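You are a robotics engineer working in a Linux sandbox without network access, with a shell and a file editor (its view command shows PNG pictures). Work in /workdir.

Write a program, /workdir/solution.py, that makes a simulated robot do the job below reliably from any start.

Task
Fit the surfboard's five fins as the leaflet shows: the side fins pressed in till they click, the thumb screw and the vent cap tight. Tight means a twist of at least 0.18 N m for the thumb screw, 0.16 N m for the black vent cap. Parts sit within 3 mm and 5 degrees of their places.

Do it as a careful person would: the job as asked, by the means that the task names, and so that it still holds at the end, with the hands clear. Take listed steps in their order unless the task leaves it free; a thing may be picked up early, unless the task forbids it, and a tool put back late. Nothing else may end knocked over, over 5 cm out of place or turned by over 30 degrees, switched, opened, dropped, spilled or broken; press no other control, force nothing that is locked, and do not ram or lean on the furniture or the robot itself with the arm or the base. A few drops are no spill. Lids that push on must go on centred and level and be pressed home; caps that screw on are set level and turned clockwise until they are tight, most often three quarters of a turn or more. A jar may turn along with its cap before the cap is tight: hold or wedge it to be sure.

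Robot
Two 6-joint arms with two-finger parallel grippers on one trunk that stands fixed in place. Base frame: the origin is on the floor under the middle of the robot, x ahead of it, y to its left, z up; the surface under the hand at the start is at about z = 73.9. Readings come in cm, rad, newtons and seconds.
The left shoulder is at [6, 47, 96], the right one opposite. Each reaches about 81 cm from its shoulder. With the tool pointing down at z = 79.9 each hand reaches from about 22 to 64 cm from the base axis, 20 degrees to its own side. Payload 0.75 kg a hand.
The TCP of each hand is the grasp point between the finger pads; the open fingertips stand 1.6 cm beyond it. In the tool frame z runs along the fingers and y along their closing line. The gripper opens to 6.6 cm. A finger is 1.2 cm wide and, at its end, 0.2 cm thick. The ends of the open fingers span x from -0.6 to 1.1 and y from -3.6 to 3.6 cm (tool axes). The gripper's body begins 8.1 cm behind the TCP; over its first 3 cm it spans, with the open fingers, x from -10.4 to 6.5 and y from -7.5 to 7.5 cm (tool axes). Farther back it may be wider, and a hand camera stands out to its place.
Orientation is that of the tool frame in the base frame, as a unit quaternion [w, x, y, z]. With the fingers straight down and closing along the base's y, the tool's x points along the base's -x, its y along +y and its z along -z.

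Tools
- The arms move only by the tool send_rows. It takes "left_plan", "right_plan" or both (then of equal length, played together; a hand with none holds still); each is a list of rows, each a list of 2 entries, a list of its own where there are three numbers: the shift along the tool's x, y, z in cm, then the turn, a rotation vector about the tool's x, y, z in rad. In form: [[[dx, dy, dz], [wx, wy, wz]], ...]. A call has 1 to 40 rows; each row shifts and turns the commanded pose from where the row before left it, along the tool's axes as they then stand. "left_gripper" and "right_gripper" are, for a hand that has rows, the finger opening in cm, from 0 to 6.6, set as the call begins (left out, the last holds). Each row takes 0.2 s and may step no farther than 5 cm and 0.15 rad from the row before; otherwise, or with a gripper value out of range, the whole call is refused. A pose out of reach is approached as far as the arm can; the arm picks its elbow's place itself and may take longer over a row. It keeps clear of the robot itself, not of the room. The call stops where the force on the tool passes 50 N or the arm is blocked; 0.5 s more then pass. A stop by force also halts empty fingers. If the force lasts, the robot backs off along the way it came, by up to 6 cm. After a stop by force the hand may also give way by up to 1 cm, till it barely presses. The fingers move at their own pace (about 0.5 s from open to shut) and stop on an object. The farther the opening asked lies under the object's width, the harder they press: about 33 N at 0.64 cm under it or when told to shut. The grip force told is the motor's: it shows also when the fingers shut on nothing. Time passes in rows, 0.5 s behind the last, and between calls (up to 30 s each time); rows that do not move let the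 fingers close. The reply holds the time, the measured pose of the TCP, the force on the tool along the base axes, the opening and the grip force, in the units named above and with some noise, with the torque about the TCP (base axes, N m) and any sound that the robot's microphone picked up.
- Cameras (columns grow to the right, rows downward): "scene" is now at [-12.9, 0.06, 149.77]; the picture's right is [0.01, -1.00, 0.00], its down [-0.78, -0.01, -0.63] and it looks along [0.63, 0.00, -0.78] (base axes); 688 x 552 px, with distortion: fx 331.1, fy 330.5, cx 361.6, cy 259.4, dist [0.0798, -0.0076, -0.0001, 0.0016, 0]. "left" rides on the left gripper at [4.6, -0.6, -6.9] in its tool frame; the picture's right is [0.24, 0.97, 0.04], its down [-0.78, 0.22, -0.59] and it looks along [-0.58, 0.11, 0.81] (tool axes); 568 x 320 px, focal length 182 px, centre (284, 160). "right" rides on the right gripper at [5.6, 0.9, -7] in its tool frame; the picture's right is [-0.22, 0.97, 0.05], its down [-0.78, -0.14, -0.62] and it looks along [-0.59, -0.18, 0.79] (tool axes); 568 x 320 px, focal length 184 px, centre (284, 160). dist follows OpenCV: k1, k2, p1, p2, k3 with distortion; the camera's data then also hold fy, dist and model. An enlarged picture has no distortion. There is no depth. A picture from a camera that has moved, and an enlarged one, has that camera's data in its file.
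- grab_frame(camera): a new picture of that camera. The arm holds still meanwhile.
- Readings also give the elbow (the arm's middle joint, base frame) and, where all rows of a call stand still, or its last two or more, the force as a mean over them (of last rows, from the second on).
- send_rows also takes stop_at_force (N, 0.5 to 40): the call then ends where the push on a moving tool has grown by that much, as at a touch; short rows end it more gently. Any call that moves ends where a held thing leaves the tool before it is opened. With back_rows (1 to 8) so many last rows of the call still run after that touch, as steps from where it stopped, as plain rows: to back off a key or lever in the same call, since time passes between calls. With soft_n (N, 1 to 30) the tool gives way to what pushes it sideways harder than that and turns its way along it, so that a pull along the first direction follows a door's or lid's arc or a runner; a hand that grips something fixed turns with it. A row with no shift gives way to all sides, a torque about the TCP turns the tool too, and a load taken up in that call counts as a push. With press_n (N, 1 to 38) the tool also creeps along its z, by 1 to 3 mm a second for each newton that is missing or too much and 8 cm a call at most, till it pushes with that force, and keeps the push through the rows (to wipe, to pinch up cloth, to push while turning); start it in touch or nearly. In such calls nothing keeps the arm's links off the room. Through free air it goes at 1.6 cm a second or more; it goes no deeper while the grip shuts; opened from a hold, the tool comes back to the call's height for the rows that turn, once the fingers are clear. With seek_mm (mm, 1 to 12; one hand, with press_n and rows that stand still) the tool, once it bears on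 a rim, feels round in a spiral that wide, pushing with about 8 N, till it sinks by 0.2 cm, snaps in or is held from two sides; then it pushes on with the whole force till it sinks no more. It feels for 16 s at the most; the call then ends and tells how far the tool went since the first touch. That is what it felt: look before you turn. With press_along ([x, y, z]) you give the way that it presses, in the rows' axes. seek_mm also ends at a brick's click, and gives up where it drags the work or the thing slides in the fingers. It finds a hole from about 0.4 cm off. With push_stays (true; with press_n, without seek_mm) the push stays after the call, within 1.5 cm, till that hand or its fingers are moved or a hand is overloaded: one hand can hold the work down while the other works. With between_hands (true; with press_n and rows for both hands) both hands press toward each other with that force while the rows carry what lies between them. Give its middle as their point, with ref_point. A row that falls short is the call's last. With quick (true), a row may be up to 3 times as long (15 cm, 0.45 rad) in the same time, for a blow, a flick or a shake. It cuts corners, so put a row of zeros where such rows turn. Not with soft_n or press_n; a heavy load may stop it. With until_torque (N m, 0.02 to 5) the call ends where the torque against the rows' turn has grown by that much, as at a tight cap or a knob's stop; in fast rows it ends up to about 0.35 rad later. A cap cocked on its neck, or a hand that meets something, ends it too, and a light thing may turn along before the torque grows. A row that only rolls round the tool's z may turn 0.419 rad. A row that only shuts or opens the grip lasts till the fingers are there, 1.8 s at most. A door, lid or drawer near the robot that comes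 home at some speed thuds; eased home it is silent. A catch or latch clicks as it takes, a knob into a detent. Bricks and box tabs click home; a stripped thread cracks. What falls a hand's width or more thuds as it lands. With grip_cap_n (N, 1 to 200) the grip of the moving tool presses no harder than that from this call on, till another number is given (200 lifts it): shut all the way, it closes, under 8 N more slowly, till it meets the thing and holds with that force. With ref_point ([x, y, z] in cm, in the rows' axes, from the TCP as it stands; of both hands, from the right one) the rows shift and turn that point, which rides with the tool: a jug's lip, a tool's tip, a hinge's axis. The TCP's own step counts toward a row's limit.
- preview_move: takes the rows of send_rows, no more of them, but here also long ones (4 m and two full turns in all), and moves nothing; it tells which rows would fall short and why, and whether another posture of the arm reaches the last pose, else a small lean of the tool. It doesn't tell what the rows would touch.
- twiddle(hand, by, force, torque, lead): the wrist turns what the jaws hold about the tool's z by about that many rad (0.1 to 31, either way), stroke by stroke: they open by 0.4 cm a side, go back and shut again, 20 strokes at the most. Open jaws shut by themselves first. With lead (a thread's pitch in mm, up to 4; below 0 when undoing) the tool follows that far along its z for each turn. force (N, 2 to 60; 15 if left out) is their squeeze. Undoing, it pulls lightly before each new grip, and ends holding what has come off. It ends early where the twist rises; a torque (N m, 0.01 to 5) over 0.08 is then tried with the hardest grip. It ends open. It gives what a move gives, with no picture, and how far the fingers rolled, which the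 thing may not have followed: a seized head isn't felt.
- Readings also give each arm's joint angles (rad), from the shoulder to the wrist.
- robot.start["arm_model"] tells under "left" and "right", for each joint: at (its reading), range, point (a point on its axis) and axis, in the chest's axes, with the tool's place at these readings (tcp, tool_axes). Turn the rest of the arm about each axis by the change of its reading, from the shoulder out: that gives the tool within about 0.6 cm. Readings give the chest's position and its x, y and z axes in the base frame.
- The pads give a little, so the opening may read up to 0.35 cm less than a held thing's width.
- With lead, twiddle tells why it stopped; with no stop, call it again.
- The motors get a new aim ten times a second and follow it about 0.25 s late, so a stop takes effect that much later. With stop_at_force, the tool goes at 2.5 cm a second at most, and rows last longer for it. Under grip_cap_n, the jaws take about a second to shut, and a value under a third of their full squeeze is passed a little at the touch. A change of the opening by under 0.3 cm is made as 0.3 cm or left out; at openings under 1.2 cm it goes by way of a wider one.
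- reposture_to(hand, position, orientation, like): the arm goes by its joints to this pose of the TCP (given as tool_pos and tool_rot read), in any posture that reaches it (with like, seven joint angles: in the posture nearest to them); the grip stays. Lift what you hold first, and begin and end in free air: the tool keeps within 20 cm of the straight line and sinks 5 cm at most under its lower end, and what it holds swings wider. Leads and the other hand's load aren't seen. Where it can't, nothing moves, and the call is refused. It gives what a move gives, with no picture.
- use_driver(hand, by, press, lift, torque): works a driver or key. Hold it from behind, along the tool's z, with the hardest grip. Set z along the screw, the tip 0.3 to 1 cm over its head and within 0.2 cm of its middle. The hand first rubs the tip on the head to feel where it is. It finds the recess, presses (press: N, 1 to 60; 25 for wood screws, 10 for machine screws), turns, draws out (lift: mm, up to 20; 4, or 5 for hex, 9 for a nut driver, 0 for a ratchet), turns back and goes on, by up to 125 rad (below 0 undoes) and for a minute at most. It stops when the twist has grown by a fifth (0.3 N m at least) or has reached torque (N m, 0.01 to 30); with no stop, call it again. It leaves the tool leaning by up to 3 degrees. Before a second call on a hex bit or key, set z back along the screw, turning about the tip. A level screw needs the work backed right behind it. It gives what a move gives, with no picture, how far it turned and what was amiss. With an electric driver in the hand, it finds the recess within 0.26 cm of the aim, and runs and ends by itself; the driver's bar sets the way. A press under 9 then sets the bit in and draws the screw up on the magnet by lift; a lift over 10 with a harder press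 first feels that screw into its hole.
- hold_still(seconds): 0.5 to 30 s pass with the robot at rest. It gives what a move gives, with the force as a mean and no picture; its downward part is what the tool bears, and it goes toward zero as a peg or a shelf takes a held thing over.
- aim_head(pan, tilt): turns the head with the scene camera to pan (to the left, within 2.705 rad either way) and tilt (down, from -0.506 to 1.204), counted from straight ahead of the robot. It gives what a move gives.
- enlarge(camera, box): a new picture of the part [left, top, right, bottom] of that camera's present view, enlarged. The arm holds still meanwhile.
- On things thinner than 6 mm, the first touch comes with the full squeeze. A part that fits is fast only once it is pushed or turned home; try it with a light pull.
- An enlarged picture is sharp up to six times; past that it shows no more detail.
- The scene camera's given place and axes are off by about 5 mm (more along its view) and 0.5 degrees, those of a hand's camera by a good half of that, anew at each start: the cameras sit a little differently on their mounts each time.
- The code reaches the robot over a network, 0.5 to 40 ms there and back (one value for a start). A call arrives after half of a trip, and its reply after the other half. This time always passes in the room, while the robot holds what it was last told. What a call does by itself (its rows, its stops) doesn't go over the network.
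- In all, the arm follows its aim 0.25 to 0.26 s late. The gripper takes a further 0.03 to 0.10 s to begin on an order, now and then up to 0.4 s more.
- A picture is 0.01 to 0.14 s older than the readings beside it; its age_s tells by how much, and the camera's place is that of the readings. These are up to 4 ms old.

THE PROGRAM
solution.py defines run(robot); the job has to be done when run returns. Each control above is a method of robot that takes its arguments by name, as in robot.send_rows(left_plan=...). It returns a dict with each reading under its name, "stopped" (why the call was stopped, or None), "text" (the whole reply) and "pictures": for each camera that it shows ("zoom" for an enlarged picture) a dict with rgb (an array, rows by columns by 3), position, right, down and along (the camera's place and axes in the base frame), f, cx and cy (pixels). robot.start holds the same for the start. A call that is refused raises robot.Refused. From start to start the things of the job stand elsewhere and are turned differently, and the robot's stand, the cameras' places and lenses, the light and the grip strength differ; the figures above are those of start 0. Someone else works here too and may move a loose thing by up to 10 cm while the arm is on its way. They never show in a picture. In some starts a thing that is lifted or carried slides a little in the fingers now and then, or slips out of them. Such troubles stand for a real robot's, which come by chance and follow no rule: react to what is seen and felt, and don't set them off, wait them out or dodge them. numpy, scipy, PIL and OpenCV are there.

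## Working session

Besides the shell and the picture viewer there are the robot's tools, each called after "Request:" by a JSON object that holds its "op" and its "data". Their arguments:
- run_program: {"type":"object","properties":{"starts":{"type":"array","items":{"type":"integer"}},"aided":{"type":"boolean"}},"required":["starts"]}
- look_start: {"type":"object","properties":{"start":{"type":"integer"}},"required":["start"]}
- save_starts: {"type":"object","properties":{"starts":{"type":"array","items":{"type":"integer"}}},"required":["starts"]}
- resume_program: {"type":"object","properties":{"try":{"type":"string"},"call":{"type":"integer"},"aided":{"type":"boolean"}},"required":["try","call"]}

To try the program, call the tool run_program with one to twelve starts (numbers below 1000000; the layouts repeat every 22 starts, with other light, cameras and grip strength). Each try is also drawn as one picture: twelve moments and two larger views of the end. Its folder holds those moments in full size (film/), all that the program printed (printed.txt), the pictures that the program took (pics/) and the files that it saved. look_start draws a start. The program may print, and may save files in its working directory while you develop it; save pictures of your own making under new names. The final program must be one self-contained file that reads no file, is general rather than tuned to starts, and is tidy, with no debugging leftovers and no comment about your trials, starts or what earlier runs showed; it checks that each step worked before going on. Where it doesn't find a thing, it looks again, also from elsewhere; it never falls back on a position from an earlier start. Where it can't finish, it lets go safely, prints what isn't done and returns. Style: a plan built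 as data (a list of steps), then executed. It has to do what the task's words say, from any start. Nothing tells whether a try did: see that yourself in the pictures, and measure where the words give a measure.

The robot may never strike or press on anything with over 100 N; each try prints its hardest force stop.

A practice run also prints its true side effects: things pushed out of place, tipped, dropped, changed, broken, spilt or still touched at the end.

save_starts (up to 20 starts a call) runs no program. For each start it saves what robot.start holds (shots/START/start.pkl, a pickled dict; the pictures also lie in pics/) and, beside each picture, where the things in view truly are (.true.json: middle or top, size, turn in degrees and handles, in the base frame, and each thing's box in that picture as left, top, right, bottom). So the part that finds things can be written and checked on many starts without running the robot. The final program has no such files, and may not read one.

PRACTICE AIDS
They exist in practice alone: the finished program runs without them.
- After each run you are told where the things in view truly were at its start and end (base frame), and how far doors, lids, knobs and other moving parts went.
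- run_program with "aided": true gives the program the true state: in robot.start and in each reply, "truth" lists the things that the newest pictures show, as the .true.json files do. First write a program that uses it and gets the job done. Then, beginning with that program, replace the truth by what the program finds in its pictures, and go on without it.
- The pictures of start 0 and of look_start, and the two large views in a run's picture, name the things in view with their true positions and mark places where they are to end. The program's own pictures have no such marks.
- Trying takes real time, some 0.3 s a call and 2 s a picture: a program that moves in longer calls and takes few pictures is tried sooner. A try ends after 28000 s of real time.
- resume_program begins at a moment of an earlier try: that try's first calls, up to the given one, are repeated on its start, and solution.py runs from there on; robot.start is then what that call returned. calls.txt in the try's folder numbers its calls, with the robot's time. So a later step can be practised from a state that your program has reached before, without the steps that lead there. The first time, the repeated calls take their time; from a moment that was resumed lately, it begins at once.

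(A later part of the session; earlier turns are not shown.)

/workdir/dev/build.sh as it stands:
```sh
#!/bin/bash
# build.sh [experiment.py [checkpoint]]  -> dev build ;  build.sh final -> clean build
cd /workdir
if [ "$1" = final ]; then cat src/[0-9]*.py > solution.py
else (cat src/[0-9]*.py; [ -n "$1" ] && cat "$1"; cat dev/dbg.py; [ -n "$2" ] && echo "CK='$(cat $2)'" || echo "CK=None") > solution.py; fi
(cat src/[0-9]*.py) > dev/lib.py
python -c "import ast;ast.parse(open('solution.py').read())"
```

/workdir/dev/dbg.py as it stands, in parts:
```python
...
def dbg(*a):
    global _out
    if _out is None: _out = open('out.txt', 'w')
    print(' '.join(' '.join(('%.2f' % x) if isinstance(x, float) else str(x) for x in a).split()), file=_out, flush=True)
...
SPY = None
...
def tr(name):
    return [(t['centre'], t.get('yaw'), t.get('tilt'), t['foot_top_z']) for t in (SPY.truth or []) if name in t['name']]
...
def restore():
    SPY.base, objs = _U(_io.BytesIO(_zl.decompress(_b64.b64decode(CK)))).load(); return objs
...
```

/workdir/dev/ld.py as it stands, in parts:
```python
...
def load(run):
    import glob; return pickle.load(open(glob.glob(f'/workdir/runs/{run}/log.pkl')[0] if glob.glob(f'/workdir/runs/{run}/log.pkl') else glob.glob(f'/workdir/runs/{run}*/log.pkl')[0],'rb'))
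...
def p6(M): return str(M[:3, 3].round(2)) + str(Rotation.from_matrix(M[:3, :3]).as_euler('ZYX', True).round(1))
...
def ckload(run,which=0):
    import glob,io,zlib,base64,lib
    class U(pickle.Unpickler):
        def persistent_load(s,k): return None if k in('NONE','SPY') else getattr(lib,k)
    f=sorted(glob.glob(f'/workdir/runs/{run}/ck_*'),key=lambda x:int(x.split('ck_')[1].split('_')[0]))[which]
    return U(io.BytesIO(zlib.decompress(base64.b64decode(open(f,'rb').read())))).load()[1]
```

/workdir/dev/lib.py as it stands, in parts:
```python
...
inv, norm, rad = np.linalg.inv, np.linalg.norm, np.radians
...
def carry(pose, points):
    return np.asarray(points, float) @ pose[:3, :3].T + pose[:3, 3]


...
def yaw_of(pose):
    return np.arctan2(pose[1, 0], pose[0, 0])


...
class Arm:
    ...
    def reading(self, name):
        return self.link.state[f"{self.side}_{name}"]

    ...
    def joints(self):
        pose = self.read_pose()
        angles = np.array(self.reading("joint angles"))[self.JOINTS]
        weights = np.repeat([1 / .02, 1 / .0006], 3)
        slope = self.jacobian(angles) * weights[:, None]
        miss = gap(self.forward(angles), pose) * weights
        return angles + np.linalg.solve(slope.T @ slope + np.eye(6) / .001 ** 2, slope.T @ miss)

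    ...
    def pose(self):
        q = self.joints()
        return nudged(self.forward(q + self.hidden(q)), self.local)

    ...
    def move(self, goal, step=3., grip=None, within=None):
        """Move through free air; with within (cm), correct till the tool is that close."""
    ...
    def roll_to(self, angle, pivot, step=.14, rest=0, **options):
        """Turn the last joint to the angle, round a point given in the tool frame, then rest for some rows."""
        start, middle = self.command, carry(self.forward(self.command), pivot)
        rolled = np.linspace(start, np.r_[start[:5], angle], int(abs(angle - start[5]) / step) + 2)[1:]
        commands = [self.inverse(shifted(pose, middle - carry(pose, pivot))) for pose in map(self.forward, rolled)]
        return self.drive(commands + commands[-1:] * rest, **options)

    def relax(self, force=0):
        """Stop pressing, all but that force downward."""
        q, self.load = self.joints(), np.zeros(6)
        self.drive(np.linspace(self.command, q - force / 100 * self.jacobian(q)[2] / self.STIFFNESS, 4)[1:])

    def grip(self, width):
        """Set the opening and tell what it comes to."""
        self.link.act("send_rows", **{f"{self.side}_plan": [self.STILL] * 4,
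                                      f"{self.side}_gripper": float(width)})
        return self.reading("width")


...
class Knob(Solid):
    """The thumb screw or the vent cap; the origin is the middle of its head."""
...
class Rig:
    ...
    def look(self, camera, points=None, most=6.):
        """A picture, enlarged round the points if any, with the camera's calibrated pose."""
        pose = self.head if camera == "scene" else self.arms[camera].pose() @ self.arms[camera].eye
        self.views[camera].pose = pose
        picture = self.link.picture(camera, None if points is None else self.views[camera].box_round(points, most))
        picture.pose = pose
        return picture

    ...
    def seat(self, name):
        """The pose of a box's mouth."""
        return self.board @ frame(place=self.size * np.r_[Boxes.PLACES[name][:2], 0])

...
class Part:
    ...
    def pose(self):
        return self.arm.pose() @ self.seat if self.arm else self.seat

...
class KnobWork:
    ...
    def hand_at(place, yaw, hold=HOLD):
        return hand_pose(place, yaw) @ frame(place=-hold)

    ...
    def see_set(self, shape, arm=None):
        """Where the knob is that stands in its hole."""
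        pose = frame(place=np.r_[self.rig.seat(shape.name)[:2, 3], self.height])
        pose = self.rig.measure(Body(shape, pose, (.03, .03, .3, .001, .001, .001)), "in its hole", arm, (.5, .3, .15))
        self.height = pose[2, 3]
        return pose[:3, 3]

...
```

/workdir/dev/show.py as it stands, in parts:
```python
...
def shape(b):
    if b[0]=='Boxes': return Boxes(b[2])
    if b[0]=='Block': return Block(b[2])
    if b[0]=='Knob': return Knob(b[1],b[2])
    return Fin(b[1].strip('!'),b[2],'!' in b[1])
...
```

```bash
cd /workdir; grep -E "^(stroke|TROUBLE)" runs/039_start89/out.txt | cut -c1-230 | sed -n '6,22p'; echo; grep -E "^stroke" runs/039_start89/out.txt | tail -4 | cut -c1-230; grep -E "^take.*screw" runs/039_start89/out.txt | awk '{printf "%s ",$NF}' | cut -c1-300
```

```text
stroke 3.42 [ 0.02 -0.02 1.28] h 1.44 7 8 7 13 10 9 13 9 9 12 8 12 7 14 11 10 10 11 16 10 13 16 14 13 16 15 17 16 14 11 17 18 16 16 15 18 17 13 13 14 13 14 14 13 10 11 13 8 15 16 14 14 18 17 17 17 16 15 16 18
stroke 0.69 [0.28 0.01 0.94] h 1.43 16 19 24 20 19 21 21 20 18 19 14 7 16 13 16 23 22 21 19 21 22 18 21 15 10 6 2 3 -1 6
stroke 0.24 [0.29 0.04 1.3 ] h 1.42 14 15 11 8 9 7 5 0
stroke 0.39 [0.28 0.03 1.38] h 1.43 15 11 14 16 14 9 8 12 11 10 4 4 0 -2 4
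stroke 0.32 [0.24 0.01 1.33] h 1.43 10 14 18 16 10 11 13 9 5 6 5 2
stroke 0.24 [0.2 0.03 1.36] h 1.43 15 17 15 10 7 7 8 4 6
stroke 0.38 [0.27 0.03 1.17] h 1.42 14 14 17 12 11 11 9 8 10 6 3 -1 1 3
stroke 0.21 [0.23 0.01 1.3 ] h 1.43 12 10 7 11 12 12 9 7 7 7 3
stroke 0.32 [0.34 0.04 1.34] h 1.43 13 14 14 15 13 14 8 14 13 11 9 4 6 5 -1
stroke 0.31 [0.26 0. 1.27] h 1.41 11 13 16 7 12 10 11 9 5 5 5 1
stroke 0.28 [0.23 0.05 1.18] h 1.43 10 14 9 7 11 9 11 7 7 8 7 1
stroke 0.29 [0.21 0.02 1.26] h 1.43 13 16 16 14 10 8 11 7 8 9 5 5
stroke 0.31 [ 0.25 -0.01 1.26] h 1.42 10 13 7 7 11 10 9 10 5 4 2 2 -1
stroke 0.29 [0.22 0.01 1.26] h 1.42 8 14 15 14 11 8 9 12 9 6 3 7 1
stroke 0.29 [0.3 0.02 1.33] h 1.43 13 13 11 10 8 10 10 10 4 7 3 4 1
stroke 0.33 [ 0.37 -0. 1.24] h 1.42 14 13 17 10 12 12 14 10 6 3 1 3 2
stroke 0.35 [ 0.2 -0.02 1.24] h 1.43 13 18 19 10 11 10 13 7 6 5 -1 2

stroke 0.31 [ 0.22 -0.03 1.27] h 1.41 14 15 10 8 8 12 11 7 7 7 4 4
stroke 0.39 [ 0.19 -0.03 1.25] h 1.42 13 18 18 8 7 11 7 11 9 4 1 1 6
stroke 0.39 [ 0.36 -0.02 1.11] h 1.42 9 18 17 13 11 12 14 10 10 7 5 -1 6 2
stroke 0.39 [ 0.25 -0.01 1.29] h 1.42 11 15 16 14 5 8 14 9 7 10 7 6 0 2 2
4.69 2.17 2.17 2.17 2.17 2.17 2.17 2.17 2.17 2.17 2.13 2.17 2.17 2.17 2.17 2.13 2.17 2.17 2.17 2.17 2.17 2.17 2.17 2.17 2.17 2.17 2.13 2.17 2.17 2.17 2.17 2.17 2.17 2.17 2.13 2.17 2.17 2.17 2.17 2.17 2.17 2.17 2.17 2.17 2.17 2.17 2.17 2.17 2.17 2.17 2.17 2.17 2.17 2.17 2.13 2.17 2.17 2.17 2.17 2.17 
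```

```bash
cd /workdir/dev; ls -t | head -60 | tr '\n' ' '; cat > q1.py <<'E'
from ld import *
import glob,re,sys
for d in sorted(sum((glob.glob('/workdir/runs/%s_start*'%a) for a in sys.argv[1:]),[])):
    t=open(d+'/out.txt').read(); L=None; o=d.split('/')[-1]
    for name,title in (('screw','tighten the thumb'),('vent','tighten the vent')):
        if title not in t: continue
        s=t.split(title)[1].split('STEP')[0]
        takes=re.findall(r'take #(\d+)',s)
        if not takes: continue
        L=L or pickle.load(open(d+'/log.pkl','rb'))
        r=L['log'][int(takes[-1])-1][2]
        felt=[int(x) for l in s.split('\n') if l.startswith('stroke') for x in l.split(' h ')[1].split()[1:]]
        o+=' | %s w %.2f ff %.1f strokes %d n %d last50 %.0f'%(name,r['left_width'],r['left_finger_force'],len(takes),len(felt),np.mean(felt[-50:]))
    print(o)
E
python q1.py 036 039
```

```text
crop.py lib.py e9.py e5.py o0.txt o1.txt t11.py t10.py t9.py ld.py d2.py mock.py fallen1.pkl fallen0.pkl d1.py h1.py e8.py e7.py b9.py v.sh b9.tpl b8.py b7.py mk.py e6.py t8.py mv.py sm.sh t7.py t6.py t5.py mock.txt dbg.py ed.py r1.py e4.py k5.py k4.py e3.py build.sh k3.py k2.py f5.py t4.py g1.py k1.py e2.py layouts.pkl t3.py show.py f4.py views.pkl f3.py sf.py f2.py f1.py t2.py t.py e1.py fr1.py 036_start32 | screw w 2.43 ff 31.6 strokes 10 n 200 last50 25 | vent w 2.70 ff 31.8 strokes 4 n 53 last50 32
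036_start35 | screw w 2.18 ff 33.3 strokes 9 n 154 last50 33 | vent w 2.41 ff 33.2 strokes 3 n 50 last50 40
036_start37 | screw w 2.24 ff 33.1 strokes 10 n 145 last50 31
036_start38 | screw w 2.22 ff 32.9 strokes 13 n 374 last50 24 | vent w 2.49 ff 33.0 strokes 5 n 84 last50 32
036_start60 | screw w 2.23 ff 32.8 strokes 7 n 120 last50 34 | vent w 2.48 ff 32.9 strokes 4 n 50 last50 36
036_start61 | screw w 2.28 ff 32.9 strokes 10 n 126 last50 34 | vent w 2.52 ff 33.3 strokes 4 n 51 last50 32
036_start62 | screw w 2.50 ff 33.3 strokes 9 n 111 last50 34 | vent w 2.79 ff 33.0 strokes 4 n 50 last50 42
036_start63 | screw w 2.30 ff 30.1 strokes 9 n 116 last50 34 | vent w 2.56 ff 29.9 strokes 3 n 50 last50 35
036_start64 | screw w 2.14 ff 30.5 strokes 9 n 143 last50 34 | vent w 2.38 ff 30.9 strokes 4 n 50 last50 39
036_start65 | screw w 2.23 ff 30.2 strokes 10 n 127 last50 34 | vent w 2.48 ff 30.2 strokes 4 n 50 last50 36
036_start66 | screw w 2.16 ff 32.3 strokes 8 n 134 last50 34 | vent w 2.40 ff 33.4 strokes 3 n 50 last50 33
036_start67 | screw w 2.17 ff 33.3 strokes 8 n 149 last50 33 | vent w 2.43 ff 33.3 strokes 4 n 53 last50 32
039_start72 | screw w 2.48 ff 33.3 strokes 7 n 109 last50 34 | vent w 2.75 ff 32.8 strokes 4 n 50 last50 45
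039_start80 | screw w 2.27 ff 33.1 strokes 9 n 139 last50 33
039_start81 | screw w 2.25 ff 32.7 strokes 9 n 132 last50 34 | vent w 2.52 ff 32.8 strokes 4 n 50 last50 33
039_start82 | screw w 2.24 ff 33.1 strokes 7 n 120 last50 34 | vent w 2.50 ff 33.7 strokes 4 n 50 last50 33
039_start83
039_start84 | screw w 2.51 ff 30.7 strokes 10 n 134 last50 33 | vent w 2.81 ff 31.3 strokes 4 n 50 last50 36
039_start85 | screw w 2.30 ff 32.9 strokes 10 n 123 last50 34 | vent w 2.55 ff 33.2 strokes 4 n 50 last50 33
039_start86 | screw w 2.12 ff 32.3 strokes 13 n 400 last50 22 | vent w 2.38 ff 33.1 strokes 4 n 50 last50 34
039_start87 | screw w 2.24 ff 33.0 strokes 12 n 217 last50 24 | vent w 2.48 ff 33.4 strokes 4 n 69 last50 32
039_start88
039_start89 | screw w 2.13 ff 30.2 strokes 160 n 2005 last50 9
039_start90 | screw w 2.20 ff 31.7 strokes 14 n 330 last50 22 | vent w 2.48 ff 30.7 strokes 6 n 112 last50 32
```

```bash
cd /workdir/dev; grep -l twiddle *.py ../runs/*/solution.py | head; for f in k5.py k4.py; do echo "== $f"; head -c 1500 $f; done; for s in 86 87 90 85; do echo $s; sed -n '/tighten the thumb/,/set the vent/p' ../runs/039_start$s/out.txt | grep ^stroke | awk 'NF>9' | cut -c1-250; done
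```

```text
k2.py
../runs/012_start15/solution.py
== k5.py
from ld import *
import sys
L=load(sys.argv[1])
class R: start=L['start']
r=Rig(R)
s=sys.argv[2]; a=r.arms[s]
r.link.state=dict(L['start']); C=a.read_pose(); q0=c0=a.joints(); D=[]
for i,(name,kw,rep) in enumerate(L['log']):
    if name!='send_rows': continue
    r.link.state.update(rep)
    if s+'_plan' in kw:
        for d,w in kw[s+'_plan']: C=C@frame(turn(w),d)
        q=a.joints(); c=a.inverse(C); J=a.jacobian(q); tau=-J.T@np.r_[np.array(a.reading('contact_force'))/100,a.reading('ft_torque')]
        D.append([i+1,*(q-q0)*1e3,*(c-q)*1e3,a.reading('contact_force')[2],*tau]); q0=q
D=np.array(D)
im=np.full((1000,1500,3),255,np.uint8)
lo,hi=map(int,sys.argv[3].split('-')); E=D[(D[:,0]>=lo)&(D[:,0]<=hi)]
for j in range(5):
    y0=100+200*j; m=np.median(E[:,7+j]); sc=[12,3.5,4,7,6][j]
    for v in range(-30,31,5):
        if abs(v*sc)<95: cv2.line(im,(0,int(y0-v*sc)),(1500,int(y0-v*sc)),(225,225,225)); cv2.putText(im,str(v),(0,int(y0-v*sc)),0,.35,(0,0,0))
    for k,e in enumerate(E):
        col=(0,0,255) if e[1+j]>.6 else (255,0,0) if e[1+j]<-.6 else (160,160,160)
        cv2.circle(im,(30+int(k*1100/len(E)),int(y0-(e[7+j]-m)*sc)),4,col,-1 if e[13]<3 else 1)
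        cv2.circle(im,(1330+int(e[14+j]/a.STIFFNESS[j]*1e3*sc),int(y0-(e[7+j]-m)*sc)),2,col,-1)
cv2.imwrite('../pics/a.png',im)
== k4.py
from ld import *
import sys
L=load(sys.argv[1]); lo,hi=map(int,sys.argv[2].split('-'))
for i,f in enumerate(L['fits']):
    if lo<=f['n']<=hi:
        b=f['bodies'][0]; print(i,f['n'],b[1],'from',p6(b[3]),'by',g6(gap(b[3],b[4])),'cam',[g6(gap(p[2],p[3])) for p in f['pics'][1:]],[(t['centre'],t['tilt']) for t in L['log'][f['n']-2][2].get('truth') or [] if sys.argv[3] in t['name']])
86
stroke 1.96 [ 0.28 -0.01 1.32] h 1.42 12 14 17 11 12 12 13 15 14 13 13 16 11 12 16 14 14 15 12 16 10 19 10 14 14 16 16 19 16 14 19 15 15 14 16 19 15 18 16 21 18 15 21 20 19 19 17 20 21 22 15 21 22 16 23 19 16 23 22 23
stroke 1.17 [ 0.12 -0. 0.87] h 1.41 21 17 19 20 20 19 23 23 18 23 21 22 21 26 22 24 29 21 22 16 22 25 20 29 23 24 25 24 22 24 16 18 24 19 24 26 24 25 24 24 29 23 30 23 31 27 26 23 28 24 25 26 21 21 21 13 19 23 22 25
stroke 1.26 [ 0.45 -0.02 1. ] h 1.40 22 23 18 20 16 13 17 17 17 24 17 26 21 23 18 22 25 21 25 24 20 17 11 15 15 26 21 22 19 25 30 25 25 24 23 19 19 18 15 19 16 25 26 27 23 26 28 26 26 23 25 21 20 19 19 8 20 20
stroke 1.17 [ 0.32 -0.02 1.02] h 1.41 21 21 17 19 20 18 22 19 20 19 15 14 20 15 17 21 17 23 18 24 23 19 21 25 23 18 23 16 19 20 15 16 19 22 21 24 27 22 28 21 26 25 23 25 17 17 12 13 17 21 22 21 26 21 22 22 21 22 25 16
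stroke 1.18 [-0.12 -0.03 1.16] h 1.41 14 15 19 21 18 22 19 17 17 13 15 13 10 18 19 22 22 24 21 22 26 24 21 18 18 17 16 14 14 22 21 23 24 21 28 21 21 25 22 21 18 10 19 12 22 23 27 23 25 28 20 27 20 23 18
stroke 1.32 [ 0.27 -0.06 0.87] h 1.40 19 25 23 22 24 27 19 24 27 24 24 21 24 21 18 14 15 20 22 21 26 23 27 29 28 26 27 25 20 23 21 18 19 25 17 29 33 25 24 27 22 29 24 21 20 15 22 27 23 30 25 25 21 29 18 23 21 17 19 21
stroke 1.07 [ 0.3 -0.02 0.94] h 1.41 14 19 21 23 23 25 24 22 21 28 21 29 18 22 19 14 23 21 20 25 29 23 25 24 28 24 20 24 19 18 15 20 22 19 27 24 25 29 23 20 23 20 15 18 19 19 26
87
stroke 5.21 [ 0.07 -0. 1.19] h 1.50 9 10 5 12 11 11 10 8 10 14 10 9 14 19 16 20 15 18 18 19 13 16 18 17 20 18 24 15 19 22 18 24 24 17 23 19 23 18 23 18 23 24 25 21 22 17 18 14 17 10 14 18 21 17 18 22 20 20 18 19
stroke 0.99 [ 0.35 -0.01 0.82] h 1.44 19 22 24 20 20 24 22 20 23 20 24 18 22 23 23 21 25 19 26 19 26 26 22 25 20 25 26 30 26 28 29 23 30 26 27 27 26 24 29 29 29 27 23 21 24 25 28 19 21 23 23 30 26 29 27 33 27 26 30 27
stroke 1.30 [0.36 0.03 1.03] h 1.46 21 25 31 28 27 29 23 24 22 16 15 22 24 25 24 26 28 24 28 29 30 27 25 26 27 19 20 21 22 20 21 24 25 26 29 29 26 30 28 23 22 14 18 19 19 28 23 27 29 25 26 22 25 26 23 17 18 18 19 21
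stroke 0.74 [ 0.21 -0. 0.97] h 1.44 19 23 24 25 28 25 29 29 31 28 28 27 26 29 12 19 11 21 20 24 26 29 28 26 26 28 25 27 21 20 18 15 18 22 24 25 26
90
stroke 5.70 [0.18 0.03 1.17] h 1.49 10 8 9 9 12 12 13 13 14 11 16 12 14 19 13 15 12 13 12 22 17 18 16 15 22 15 19 20 17 19 18 19 22 16 20 13 16 12 15 11 15 18 11 15
stroke 1.11 [ 0.24 -0.06 0.87] h 1.44 17 14 21 18 20 19 20 19 22 17 20 22 14 20 24 18 25 21 23 19 22 22 24 18 23 23 24 23 26 17 23 17 21 15 14 23 17 21 16 20 20 21 20 22 19 22 25 20 27 23 21 23 25 18 20 21 16 13 19 17
stroke 1.21 [ 0.34 -0.06 0.89] h 1.44 20 26 21 12 22 15 20 23 25 23 23 20 25 23 23 24 15 27 28 26 23 27 24 21 14 16 15 19 26 25 24 25 24 24 23 28 25 23 25 26 26 28 21 22 21 19 21 16 23 21 24 31 27 26 23 22 25 18 23 16
stroke 1.23 [ 0.33 -0.07 1. ] h 1.43 18 22 25 24 29 28 22 23 27 27 28 19 20 20 13 19 24 25 26 28 24 27 26 26 21 27 23 21 26 20 19 15 18 18 23 23 27 20 25 25 27 23 26 20 21 18 17 15 20 21 19 25 25 20 22 19 28 19 21 17
stroke 0.76 [ 0.63 -0.05 0.76] h 1.44 24 18 17 23 21 27 25 27 24 29 28 29 28 28 25 25 29 27 25 22 18 20 23 20 24 28 29 29 30 29 28 22 27 29 29 28 25 23 25 25 18 20
stroke 0.89 [ 0.39 -0.04 0.93] h 1.44 26 26 19 17 17 24 18 24 18 27 25 26 22 19 30 26 21 21 19 17 14 15 27 25 24 21 22 23 19 20 18 22 13 16 20 22 19 26 24 24
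stroke 0.43 [0.26 0.01 0.73] h 1.44 21 26 25 26 21 26 17 23 20 19 24 27 25 27 30 28 15 28 30 22 23 25 19 22
85
stroke 1.09 [ 0.3 -0. 1.4] h 1.48 7 14 8 13 9 12 11 13 9 17 12 14 13 19 12 22 17 20 16 18 15 19 19 16 21 22 17 19 23 23 19 20 23 20 18 17 24 20 24 26 23 24 26 24 24 26 21 27 25 29 27 25 30 24 30 33 30 24 31 29
stroke 0.97 [ 0.37 -0. 0.9 ] h 1.49 25 30 30 26 27 30 30 29 27 30 33 29 33 29 30 31 32 29 34 28 34 29 29 38 31 33 33 33 37 35 35 34 38 31 36 42 35 40 32 41 37 36 42 35 37 27 30 25 27 28 22 22 36 41 34 37 44 36 36 38
stroke 0.02 [ 0.26 -0. 0.88] h 1.49 38 31 41
```

```bash
cd /workdir/dev; cat > q2.py <<'E'
from ld import *
import glob,re,sys
for a in sys.argv[1:]:
    d='/workdir/runs/'+a; t=open(d+'/out.txt').read(); L=load(a); print(a)
    for name,title in (('thumb','tighten the thumb'),('vent','tighten the vent')):
        if title not in t: continue
        s=t.split(title)[1].split('STEP')[0]
        takes=[int(x) for x in re.findall(r'take #(\d+)',s)]; st=[l for l in s.split('\n') if l.startswith('stroke')]
        Y_=[(i+1,x['yaw'],x['centre'][2]) for i,(n,k,r) in enumerate(L['log']) if n in('enlarge','grab_frame') for x in r.get('truth') or [] if name in x['name']]
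        o=[]
        for n,l in zip(takes,st):
            b=[y for y in Y_ if y[0]<n][-1]; e=[y for y in Y_ if y[0]>n][0]; felt=[int(x) for x in l.split(' h ')[1].split()[1:]]
            o.append('%.0f/%.0f'%(np.degrees(float(l.split()[1])),(b[1]-e[1]+20)%360-20)+('(%d..%d)'%(np.mean(felt[:5]),np.convolve(felt,np.ones(8)/8,'same').max()) if felt else ''))
        print(' ',name,*o[-8:])
E
python q2.py 036_start32 036_start38 036_start60 036_start61 036_start62 036_start64 036_start67; grep -n "twiddle" -B8 -A8 ../runs/012_start15/solution.py | cut -c1-200 | head -50; cat ../runs/012_start15/out.txt | cut -c1-260 | grep -i -A3 twiddle | head -20
```

```text
036_start32
  thumb 328/327 328/328 328/328 328/328 96/73(11..22) 62/19(21..27) 64/9(23..30) 35/1(20..29)
  vent 328/328 328/327 328/327 72/48(15..41)
036_start38
  thumb 249/230(9..19) 67/18(21..25) 69/5(22..26) 65/4(24..26) 56/3(22..29) 46/1(17..25) 50/3(19..27) 34/0(17..26)
  vent 329/329 328/327 328/326 180/131(16..35) 21/0(32..37)
036_start60
  thumb 328/328 327/327 328/328 328/328 328/328 244/241(10..24) 51/44(24..38)
  vent 328/329 328/327 328/328 132/128(15..43)
036_start61
  thumb 328/327 328/328 328/327 328/328 328/327 245/241(10..24) 52/47(25..37) 3/2(37..27)
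  vent 327/328 328/328 328/327 239/231(10..48)
036_start62
  thumb 327/328 328/328 327/327 327/328 327/326 328/328 214/211(10..31) 36/26(11..39)
  vent 328/328 328/328 328/328 167/157(40..46)
036_start64
  thumb 328/327 328/328 327/327 328/328 328/328 93/89(11..21) 56/48(23..33) 16/12(34..37)
  vent 327/325 328/328 328/327 182/179(15..47)
036_start67
  thumb 327/327 328/327 327/327 329/330 327/327 246/239(8..22) 59/43(23..30) 22/17(31..37)
  vent 329/329 327/326 328/328 40/28(15..40)
1252-    w=FinWork(r); a=r.left; k=KnobWork(r,w)
1253-    fit(r,w,'centre')
1254-    r.park(r.right); k.fetch_holder(); dbg('grip',p6(k.grip),'stand',p6(inv(r.board)@k.block.pose))
1255-    for name,tq in (('screw',.22),('vent',.2)):
1256-        kn=k.pick(name); k.waiting.remove(name); dbg('inhand',p6(kn.seat)); mouth=k.set_in(kn); dbg('inhand',p6(kn.seat),g6(a.local))
1257-        for f in (2,2,4,4): kn.bear(mouth,f,.2)
1258-        dbg(tr('screw' if name=='screw' else 'cap'))
1259-        for i in range(2):
1260:            rep=r.link.act('twiddle',hand='left',by=12,torque=tq,lead=1.); dbg(kn.depth(mouth),a.joints(),a.reading('width'))
1261-            r.look('scene',mouth[:3,3]+4*np.r_[np.eye(3),-np.eye(3)]); dbg(tr('thumb' if name=='screw' else 'cap'))
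1262-            if rep['stopped']: break
1263-        a.lead=a.load=np.zeros(6); a.grip(4.5); a.move(shifted(a.pose(),4*Z),1)
1264-    r.park(a); k.return_holder()
1265-    for box in ('far rear','near rear','far front','near front'): fit(r,w,box)
1266-
1267-
1268-# ================= development only
#204 twiddle ['fingers rolled: 8.57', 'strokes: 8']
0.50 [ 0.4 0.7 1.17 -0.03 1.24 -2.5 ] 5.61
[([55.5, 27.4, 83.8], 20.0, 0, [82.3, 85.4])]
#206 twiddle ['fingers rolled: 3.316', 'strokes: 3', 'stopped: the grip shut on nothing']
0.23 [ 0.39 0.7 1.15 -0.02 1.25 -0.69] 0.00
[([55.5, 27.4, 83.8], -169.0, 0, [82.2, 85.3])]
inhand [ 0.05 -0.09 1.05][112.6 0.3 179.5]
--
#254 twiddle ['fingers rolled: 9.599', 'strokes: 9']
0.07 [ 0.14 0.62 1.33 -0.01 1.16 -2.58] 3.99
[([56.1, 40.4, 83.3], -140.0, 0, [82.0, 84.6])]
#256 twiddle ['fingers rolled: 3.142', 'strokes: 2', 'stopped: the grip shut on nothing']
-0.12 [ 0.14 0.62 1.32 -0.02 1.16 0.56] 2.44
[([56.1, 40.4, 83.2], 39.0, 0, [82.0, 84.5])]
#296 f 1.50 [-0.02 -0.09 0.08][-0.2 0.1 -0.2] F [-2 -1 1]
```

```bash
cd /workdir; cat > dev/e10.py <<'E'


def run(robot):
    r,w,k,first=restore(); arm=r.left; name='screw'; shape=Knob(name,r.size); looking=arm.joints()[5]
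    def yaw():
        r.look('scene',place+4*np.r_[np.eye(3),-np.eye(3)]); t=tr('thumb'); return t[0][1] if t else None
    def centre(height,hold=k.HOLD,within=None,y=None):
        arm.move(k.hand_at(place+height*Z,np.degrees(yaw_of(arm.pose())) if y is None else y,hold),.3,within=within)
    def steps(tag,hold,n,step,rest):
        T=[];W=[];q=arm.joints()[5];p=arm.pose()
        for _ in range(n):
            arm.roll_to(arm.command[5]-step,hold,rest=rest); T.append(round(100*arm.reading('ft_torque')[2])); W.append(round(100*arm.reading('width'))%100)
        dbg(tag,'#%d'%SPY.n,'rolled %.0f'%np.degrees(q-arm.joints()[5]),'at',carry(inv(arm.pose()),place),'F',arm.reading('contact_force'),'mean %.1f'%np.mean(T),':',*T); dbg('  w',*W)
    for _ in range(12):
        place=k.see_set(shape,arm)
        if norm(carry(arm.pose(),k.HOLD)-place-.3*Z)>.35: centre(.3,within=.15)
        arm.roll_to(arm.high[5]-.08,0*X); centre(0,k.HOLD,.07)
        if _==0: steps('air',k.HOLD,10,.02,5)
        arm.grip(0); arm.relax(2)
        if _==2: steps('loose',k.HOLD,10,.02,5)
        done=arm.roll_to(arm.low[5]+.05,k.HOLD,.1,until_torque=.09)
        arm.grip(shape.thick+1.5); centre(.3); arm.roll_to(looking,0*X); dbg('yaw',yaw())
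        if not done: break
    across=np.degrees(yaw_of(r.board))
    for tag,hold,y0,n,step,rest in [('deep',(.22,0,.8),30,40,.025,5),('deep',(.22,0,.8),30,40,.025,5),('shallow',(.22,0,1.25),30,30,.025,5),('deepest',(.3,0,.38),15,21,.025,5),
            ('deep-x',(-.3,0,.8),30,30,.025,5),('deep+x',(.75,0,.8),30,30,.025,5),('deep fast',(.22,0,.8),30,20,.07,0),('deep slow',(.22,0,.8),30,30,.01,15),('deepest',(.3,0,.38),15,21,.025,5)]:
        hold=np.array(hold); centre(1,y=across+y0,within=.15); place=k.see_set(shape,arm); y=yaw()
        centre(0,hold,.07); arm.grip(0); arm.relax()
        steps(tag,hold,n,step,rest); arm.relax(); arm.grip(shape.thick+1.5); centre(1); dbg('  yaw',y,yaw())
E
dev/build.sh dev/e10.py runs/039_start89/ck_219_*; ls runs/039_start89 | grep ck_
```

```text
ck_126_seat_the_red_centre_fi.bin
ck_129_bring_the_screw_holder.bin
ck_169_set_the_thumb_screw_in.bin
ck_219_tighten_the_thumb_scre.bin
ck_51_set_the_red_centre_fin.bin
```

Request:
{"op": "resume_program", "data": {"try": "039_start89", "call": 219, "aided": true}}

```text
start 89: the program ran to its end; ended at 987 s after 356 calls; force stops 0; side effects: the hand isn't clear of fin centre; picture: runs/040_start89/film.png
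truly, at the start (base frame, cm): red centre fin middle [54.8, -4.9, 81.4], turned -89.0 degrees; orange fin middle [31.9, -7.3, 80.4], turned -89.0 degrees; orange fin middle [37.5, -7.2, 80.4], turned -89.0 degrees; yellow fin middle [43.1, -6.8, 79.2], turned -89.0 degrees; yellow fin middle [48.8, -6.7, 79.2], turned -89.0 degrees; thumb screw middle [48.5, -23.2, 75.9], turned -1.0 degrees; black vent cap middle [53.1, -20.0, 75.9], turned 69.0 degrees; fin holder middle [43.1, -5.9, 74.7], turned -89.0 degrees; screw holder middle [50.8, -21.6, 74.6], turned -55.0 degrees
truly, at the end (base frame, cm): red centre fin middle [49.1, 21.1, 87.4], turned -88.0 degrees; orange fin middle [31.9, -7.3, 80.4], turned -89.0 degrees; orange fin middle [37.5, -7.2, 80.4], turned -89.0 degrees; yellow fin middle [43.1, -6.8, 79.2], turned -89.0 degrees; yellow fin middle [48.8, -6.7, 79.2], turned -89.0 degrees; thumb screw middle [48.7, 29.7, 82.5], turned 42.0 degrees; black vent cap middle [42.2, 13.9, 84.3], turned 129.0 degrees; screw holder middle [42.4, 11.1, 83.0], turned 5.0 degrees; fin holder middle [43.1, -5.9, 74.7], turned -89.0 degrees
<run_path>.Trouble: something has slipped out of the left hand
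```

```bash
cd /workdir; cat runs/040*/out.txt | cut -c1-260
```

```text
air #19 rolled 11 at [ 0.31 -0.22 1.43] F [-0.7, 0.2, -2.3] mean -0.7 : 2 3 -1 2 -5 2 -1 -3 -5 -1
w 53 53 53 53 53 53 53 53 53 53
yaw 178.00
yaw -149.00
loose #57 rolled 11 at [0.22 0.05 1.25] F [2.2, -0.4, -0.1] mean 3.8 : 5 3 4 4 8 2 4 1 5 2
w 17 17 17 17 17 17 17 17 17 17
yaw -116.00
yaw -83.00
yaw -51.00
#101 send_rows ['stopped in row 39 (left hand): the torque grew by the amount asked; the commanded pose is now the measured one']
yaw 98.00
deep #165 rolled 56 at [0.38 0.02 0.93] F [-1.2, 1.1, 0.7] mean 15.0 : 6 5 14 13 18 12 12 15 19 17 13 16 15 18 21 18 17 15 18 13 12 17 11 16 16 15 17 19 15 19 21 13 8 15 19 21 12 14 15 10
w 17 17 17 17 17 17 17 17 17 17 17 17 17 17 17 17 17 17 17 17 17 17 17 17 17 17 17 17 17 17 17 17 17 17 17 17 17 17 17 17
yaw 98.00 69.00
deep #224 rolled 56 at [0.51 0.02 0.87] F [0.1, -0.9, -2.7] mean 18.3 : 18 16 19 17 15 13 13 17 19 22 18 23 21 23 17 16 21 24 15 23 20 14 17 18 13 16 18 22 18 20 24 20 19 18 17 16 22 19 15 17
w 17 17 17 20 20 20 20 20 20 20 20 20 20 17 17 17 17 17 17 17 17 17 17 20 20 20 20 17 17 17 17 17 17 17 17 17 17 17 17 17
yaw 69.00 54.00
shallow #274 rolled 42 at [0.29 0.06 1.46] F [-4.8, 2.4, 0.6] mean 18.0 : 10 10 12 20 17 19 21 21 25 19 23 23 22 22 17 13 12 17 17 21 15 24 20 23 19 19 22 12 12 14
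w 13 17 17 17 13 13 13 13 13 13 13 13 13 13 13 13 13 13 13 13 13 13 13 13 13 13 13 13 13 13
yaw 54.00 50.00
deepest #309 rolled 29 at [ 0.4 -0.03 0.46] F [-4.2, 1.6, -3.5] mean 21.5 : 19 24 25 23 20 14 22 20 21 19 22 23 24 24 24 19 24 25 22 21 16
w 20 20 20 20 20 20 17 20 20 20 20 20 20 20 17 20 20 20 20 20 20
yaw 50.00 46.00
#356 send_rows ['stopped in row 4 (left hand): the held thing left the tool; the commanded pose is now the measured one']
Traceback (most recent call last): File "solution.py", line 1839, in run try: _run(SPY) ~~~~^^^^^ File "solution.py", line 1789, in run steps(tag,hold,n,step,rest); arm.relax(); arm.grip(shape.thick+1.5); centre(1); dbg(' yaw',y,yaw()) ~~~~~^^^^^^^^^^^^^^^^^^^
cpu 2.98
```

```bash
cd /workdir/dev; cat > q3.py <<'E'
from ld import *
import sys
L=load(sys.argv[1]); r=ckload(sys.argv[2],-1)[0]; a=r.left; place=r.seat(sys.argv[3])[:3,3]+1.43*Z
for rng in sys.argv[4:]:
  lo,hi,st=map(int,rng.split('-'))
  for i in range(lo,hi,st):
    n,kw,rep=L['log'][i-1]
    if n!='send_rows': continue
    r.link.state.update(rep); P=a.pose()
    print(i,len(kw['left_plan']),'%.1f'%np.degrees(yaw_of(P)),carry(inv(P),place).round(2),np.round(np.array(a.reading('contact_force'))@P[:3,:3]).astype(int),a.reading('ft_torque')[2],a.reading('width'))
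  print()
E
python q3.py 039_start89 039_start89 screw 369-400-2 435-455-1; python q3.py 040_start89 039_start89 screw 244-275-2
```

```text
369 3 -40.0 [ 0.33 -0.01  0.65] [-2  1  6] 0.03 2.17
371 6 -41.5 [0.3  0.   0.65] [-2  0  1] 0.19 2.17
373 6 -42.7 [0.3  0.   0.65] [-1  0  1] 0.2 2.17
375 6 -45.0 [0.31 0.01 0.65] [1 0 0] 0.21 2.17
377 6 -46.6 [0.31 0.   0.65] [1 1 0] 0.2 2.17
379 6 -49.4 [ 0.33 -0.01  0.64] [ 2 -1  1] 0.19 2.17
381 6 -52.6 [ 0.32 -0.    0.65] [ 2  0 -2] 0.07 2.17
383 6 -55.9 [ 0.35 -0.02  0.67] [-2  1  5] 0.13 2.2
385 6 -58.5 [0.33 0.01 0.68] [-1  1  1] 0.23 2.17
387 6 -60.1 [ 0.34 -0.    0.68] [-1  1 -2] 0.21 2.17
389 6 -61.7 [0.34 0.   0.68] [0 1 0] 0.21 2.17
391 6 -63.3 [ 0.33 -0.02  0.7 ] [-1  0  4] 0.18 2.17
393 6 -65.6 [ 0.33 -0.03  0.7 ] [0 0 4] 0.15 2.17
395 6 -69.9 [ 0.34 -0.04  0.75] [-3  3  3] 0.06 2.17
397 6 -74.5 [ 0.34 -0.02  0.78] [-1  0 -2] 0.03 2.17
399 6 -79.0 [ 0.32 -0.03  0.8 ] [-2  3 -2] 0.06 2.17

435 4 -37.8 [0.28 0.01 1.25] [-1  1  1] -0.02 2.13
436 3 -37.9 [0.28 0.02 1.25] [ 1 -1 -2] -0.03 2.13
437 40 -41.0 [0.28 0.01 1.25] [-2  1 -2] -0.15 2.13
438 6 -41.2 [0.28 0.01 1.25] [-1  0  1] 0.15 2.13
439 6 -41.7 [0.28 0.01 1.25] [ 1  1 -1] 0.11 2.13
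440 6 -42.7 [0.28 0.01 1.25] [-1  1  0] 0.14 2.13
441 6 -43.5 [0.28 0.   1.25] [ 1  0 -1] 0.16 2.13
442 6 -44.1 [0.28 0.01 1.25] [ 0  0 -2] 0.14 2.13
443 6 -45.4 [0.28 0.01 1.25] [-1  0 -2] 0.09 2.13
444 6 -46.8 [ 0.28 -0.    1.26] [ 1  0 -2] 0.08 2.13
445 6 -47.9 [0.29 0.   1.26] [ 0  0 -2] 0.12 2.13
446 6 -49.4 [ 0.29 -0.    1.26] [-2  1 -1] 0.11 2.13
447 6 -50.3 [ 0.29 -0.    1.26] [-1  0 -1] 0.1 2.13
448 6 -51.9 [ 0.27 -0.    1.27] [-1  0 -1] 0.04 2.13
449 6 -53.6 [ 0.27 -0.    1.27] [-1  0  0] 0.04 2.13
450 6 -56.0 [0.28 0.01 1.25] [-1  1  0] 0.0 2.13
451 6 -58.0 [0.31 0.01 1.24] [ 1  0 -1] -0.02 2.13
452 6 -60.1 [ 0.31 -0.    1.24] [ 0  0 -2] 0.04 2.13
453 4 -60.4 [ 0.31 -0.    1.25] [0 0 0] 0.05 3.74
454 1 -59.4 [ 0.31 -0.02  1.25] [ 0 -1  3] 0.0 3.74

244 3 -57.3 [ 0.3  -0.    1.21] [-1  0  1] -0.06 2.13
246 6 -58.8 [0.31 0.   1.21] [1 1 0] 0.1 2.17
248 6 -61.6 [ 0.32 -0.    1.21] [-1  1 -1] 0.2 2.17
250 6 -64.1 [ 0.32 -0.01  1.22] [0 1 0] 0.19 2.13
252 6 -67.1 [ 0.31 -0.02  1.24] [-1  1 -2] 0.21 2.13
254 6 -70.0 [ 0.32 -0.03  1.24] [-2  3  0] 0.19 2.13
256 6 -72.3 [ 0.35 -0.04  1.23] [-2  2 -1] 0.23 2.13
258 6 -75.3 [ 0.36 -0.05  1.24] [-1  2  0] 0.22 2.13
260 6 -79.0 [ 0.37 -0.03  1.28] [-2  4  1] 0.13 2.13
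262 6 -81.5 [ 0.39 -0.05  1.28] [-1  3  0] 0.17 2.13
264 6 -84.3 [ 0.38 -0.03  1.3 ] [-2  3  0] 0.21 2.13
266 6 -87.2 [ 0.39 -0.06  1.29] [-2  4 -1] 0.24 2.13
268 6 -90.1 [ 0.38 -0.07  1.29] [-1  5  0] 0.23 2.13
270 6 -92.9 [ 0.36 -0.05  1.31] [-1  5  0] 0.19 2.13
272 6 -95.9 [ 0.36 -0.06  1.32] [-1  5  0] 0.12 2.13
274 6 -98.8 [ 0.35 -0.06  1.36] [-2  5 -1] 0.14 2.13
```

```bash
cd /workdir; sed -n '452,458p' runs/039_start89/calls.txt | cut -c1-100; python - <<'E'
s=open('dev/e10.py').read()
i=s.index('    for _ in range(12):'); j=s.index('    across=')
s=s[:i]+'''    r.link.state=dict(robot.start); arm.command=arm.joints(); k.height=r.board[2,3]+1.43; place=np.r_[r.seat(name)[:2,3],k.height]
'''+s[j:]
i=s.index("[('deep'"); j=s.index('        hold=np.array(hold)')
s=s[:i]+'''[('shallow',(.22,0,1.25),48,24,.025,5),('shallow',(.22,0,1.25),30,30,.025,5),('deep',(.22,0,.8),30,40,.025,5),('deep+x',(.6,0,.8),30,30,.025,5),
  ('deep fast',(.3,0,.8),30,20,.07,0),('deep slow',(.3,0,.8),30,30,.012,15),('deep far',(.3,0,.8),-100,30,.025,5),('deep far',(.3,0,.8),-200,30,.025,5)]:
'''+s[j:]
s=s.replace("; dbg('  w',*W)","")
open('dev/e11.py','w').write(s)
E
dev/build.sh dev/e11.py runs/039_start89/ck_219_*
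```

```text
452 720.7 s send_rows
453 722.2 s send_rows
454 722.9 s send_rows
455 729.8 s send_rows
456 729.8 s enlarge
457 729.9 s grab_frame
458 737.2 s send_rows
```

Request:
{"op": "resume_program", "data": {"try": "039_start89", "call": 455, "aided": true}}

```text
start 89: the program ran to its end; ended at 1508 s after 377 calls; force stops 0; side effects: the hand isn't clear of fin centre; picture: runs/041_start89/film.png
truly, at the start (base frame, cm): red centre fin middle [54.8, -4.9, 81.4], turned -89.0 degrees; orange fin middle [31.9, -7.3, 80.4], turned -89.0 degrees; orange fin middle [37.5, -7.2, 80.4], turned -89.0 degrees; yellow fin middle [43.1, -6.8, 79.2], turned -89.0 degrees; yellow fin middle [48.8, -6.7, 79.2], turned -89.0 degrees; thumb screw middle [48.5, -23.2, 75.9], turned -1.0 degrees; black vent cap middle [53.1, -20.0, 75.9], turned 69.0 degrees; fin holder middle [43.1, -5.9, 74.7], turned -89.0 degrees; screw holder middle [50.8, -21.6, 74.6], turned -55.0 degrees
truly, at the end (base frame, cm): red centre fin middle [49.1, 21.1, 87.4], turned -88.0 degrees; orange fin middle [31.9, -7.3, 80.4], turned -89.0 degrees; orange fin middle [37.5, -7.2, 80.4], turned -89.0 degrees; yellow fin middle [43.1, -6.8, 79.2], turned -89.0 degrees; yellow fin middle [48.8, -6.7, 79.2], turned -89.0 degrees; thumb screw middle [48.7, 29.7, 82.5], turned 94.0 degrees; black vent cap middle [42.2, 13.9, 84.3], turned 129.0 degrees; screw holder middle [42.4, 11.1, 83.0], turned 5.0 degrees; fin holder middle [43.1, -5.9, 74.7], turned -89.0 degrees
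```

```bash
cd /workdir; cat runs/041*/out.txt | cut -c1-260
```

```text
shallow #47 rolled 34 at [0.27 0.04 1.23] F [-0.9, 0.4, 2.1] mean 7.7 : 3 9 12 10 19 12 14 8 13 0 5 -1 6 7 9 11 7 9 7 9 6 6 6 -3
yaw 110.00 110.00
shallow #88 rolled 42 at [0.15 0.04 1.52] F [-3.1, 1.1, 2.9] mean 4.0 : 2 -1 6 9 10 12 11 9 10 9 2 -4 -2 1 0 5 5 4 7 7 5 3 1 0 0 1 -1 0 6 4
yaw 110.00 110.00
deep #146 rolled 57 at [0.37 0.04 0.84] F [-2.3, 0.6, 1.2] mean 7.6 : 2 8 8 9 13 16 11 12 9 9 2 2 -2 5 2 7 8 9 9 10 11 10 7 2 3 -2 4 2 5 4 12 14 9 15 17 11 11 3 11 7
yaw 110.00 109.00
deep+x #193 rolled 42 at [ 0.91 -0.03 0.89] F [-2.1, 1.7, -0.5] mean 17.7 : 4 8 12 11 14 14 19 14 24 26 22 22 17 15 16 18 20 14 20 22 27 23 22 20 24 23 18 17 8 16
yaw 109.00 105.00
deep fast #233 rolled 80 at [0.51 0.05 1.09] F [0.0, 0.5, -0.9] mean 21.6 : 18 22 26 26 27 23 22 30 24 22 15 21 22 23 16 20 20 23 20 11
yaw 105.00 103.00
deep slow #279 rolled 19 at [0.35 0.03 0.77] F [-1.4, 0.3, -4.9] mean 17.0 : 4 14 15 21 17 17 16 20 12 13 17 16 10 15 12 18 15 18 21 21 20 20 17 22 19 21 22 21 20 17
yaw 103.00 99.00
deep far #328 rolled 41 at [0.48 0.04 0.84] F [0.3, -0.9, 0.1] mean 21.3 : 13 24 22 22 14 18 21 23 19 22 24 26 26 25 22 24 22 17 17 17 18 24 23 25 22 23 23 23 20 20
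yaw 99.00 96.00
deep far #373 rolled 41 at [0.1 0.01 0.78] F [2.9, -1.4, 1.6] mean 21.1 : 14 17 20 22 27 24 28 26 24 26 18 18 21 20 18 19 23 22 25 25 24 24 23 21 19 15 14 13 21 23
yaw 96.00 94.00
cpu 3.01
```

```bash
cd /workdir/dev; python - <<'E'
from ld import *
L=load('039_start80');F=L['fits']
g=[(i,f) for i,f in enumerate(F) if f['n']==534]
for i,f in [g[0],max(g,key=lambda x:sum(x[1]['bodies'][0][6].values()))]+[(i,f) for i,f in enumerate(F) if 505<f['n']<567 and f['n']!=534]: print(i,f['n'],f['bodies'][0][1],{k:round(float(v),2) for k,v in f['bodies'][0][6].items()},p6(f['bodies'][0][4]))
E
grep -hE "^sink vent False" ../runs/03[3-9]_*/out.txt | awk '{printf "%s ",$4}'; echo; grep -hE "^sink screw False" ../runs/03[3-9]_*/out.txt | awk '{printf "%s ",$4}'
```

```text
167 534 vent {'scene': 0.58, 'left': 0.39} [49.58 38.48 86.7 ][-71.   -0.    0.4]
171 534 vent {'scene': 0.61, 'left': 0.39} [49.56 38.43 86.66][-70.4   5.8  10.1]
164 509 vent {'scene': 1.0, 'left': 1.0} [42.06  9.84 87.08][89. -0. -0.]
165 513 vent {'scene': 1.0, 'left': 1.0} [42.06  9.84 87.08][89.  -0.  -0.1]
166 519 vent {'scene': 1.0, 'left': 1.0} [42.06  9.84 87.08][89.  -0.  -0.1]
208 553 vent {'scene': 0.31, 'left': 0.25} [49.62 38.63 85.76][ 0. -0.  0.]
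209 566 vent {'scene': 0.25, 'left': 0.08} [49.62 38.63 85.59][ 0.  0. -0.]
0.71 0.71 0.65 0.70 0.73 0.80 0.77 0.15 0.70 0.69 0.71 0.66 0.74 0.65 0.72 0.68 0.73 0.71 0.76 0.65 0.76 0.74 0.76 0.70 0.62 0.75 0.58 0.76 0.69 0.76 0.75 0.82 0.68 0.73 0.72 0.77 0.24 0.47 0.68 0.09 0.69 0.75 0.64 0.73 0.73 
0.03 0.82 0.96 1.00 1.06 1.07 0.94 1.01 0.92 0.45 0.99 0.89 0.96 1.02 0.88 0.94 0.94 0.98 0.82 0.85 0.93 0.93 0.79 0.96 0.99 0.80 1.01 1.05 0.90 1.10 0.80 0.90 0.99 1.01 0.87 0.99 0.88 1.13 0.99 0.94 1.01 0.95 0.90 0.92 0.80 0.66 1.09 0.77 
```

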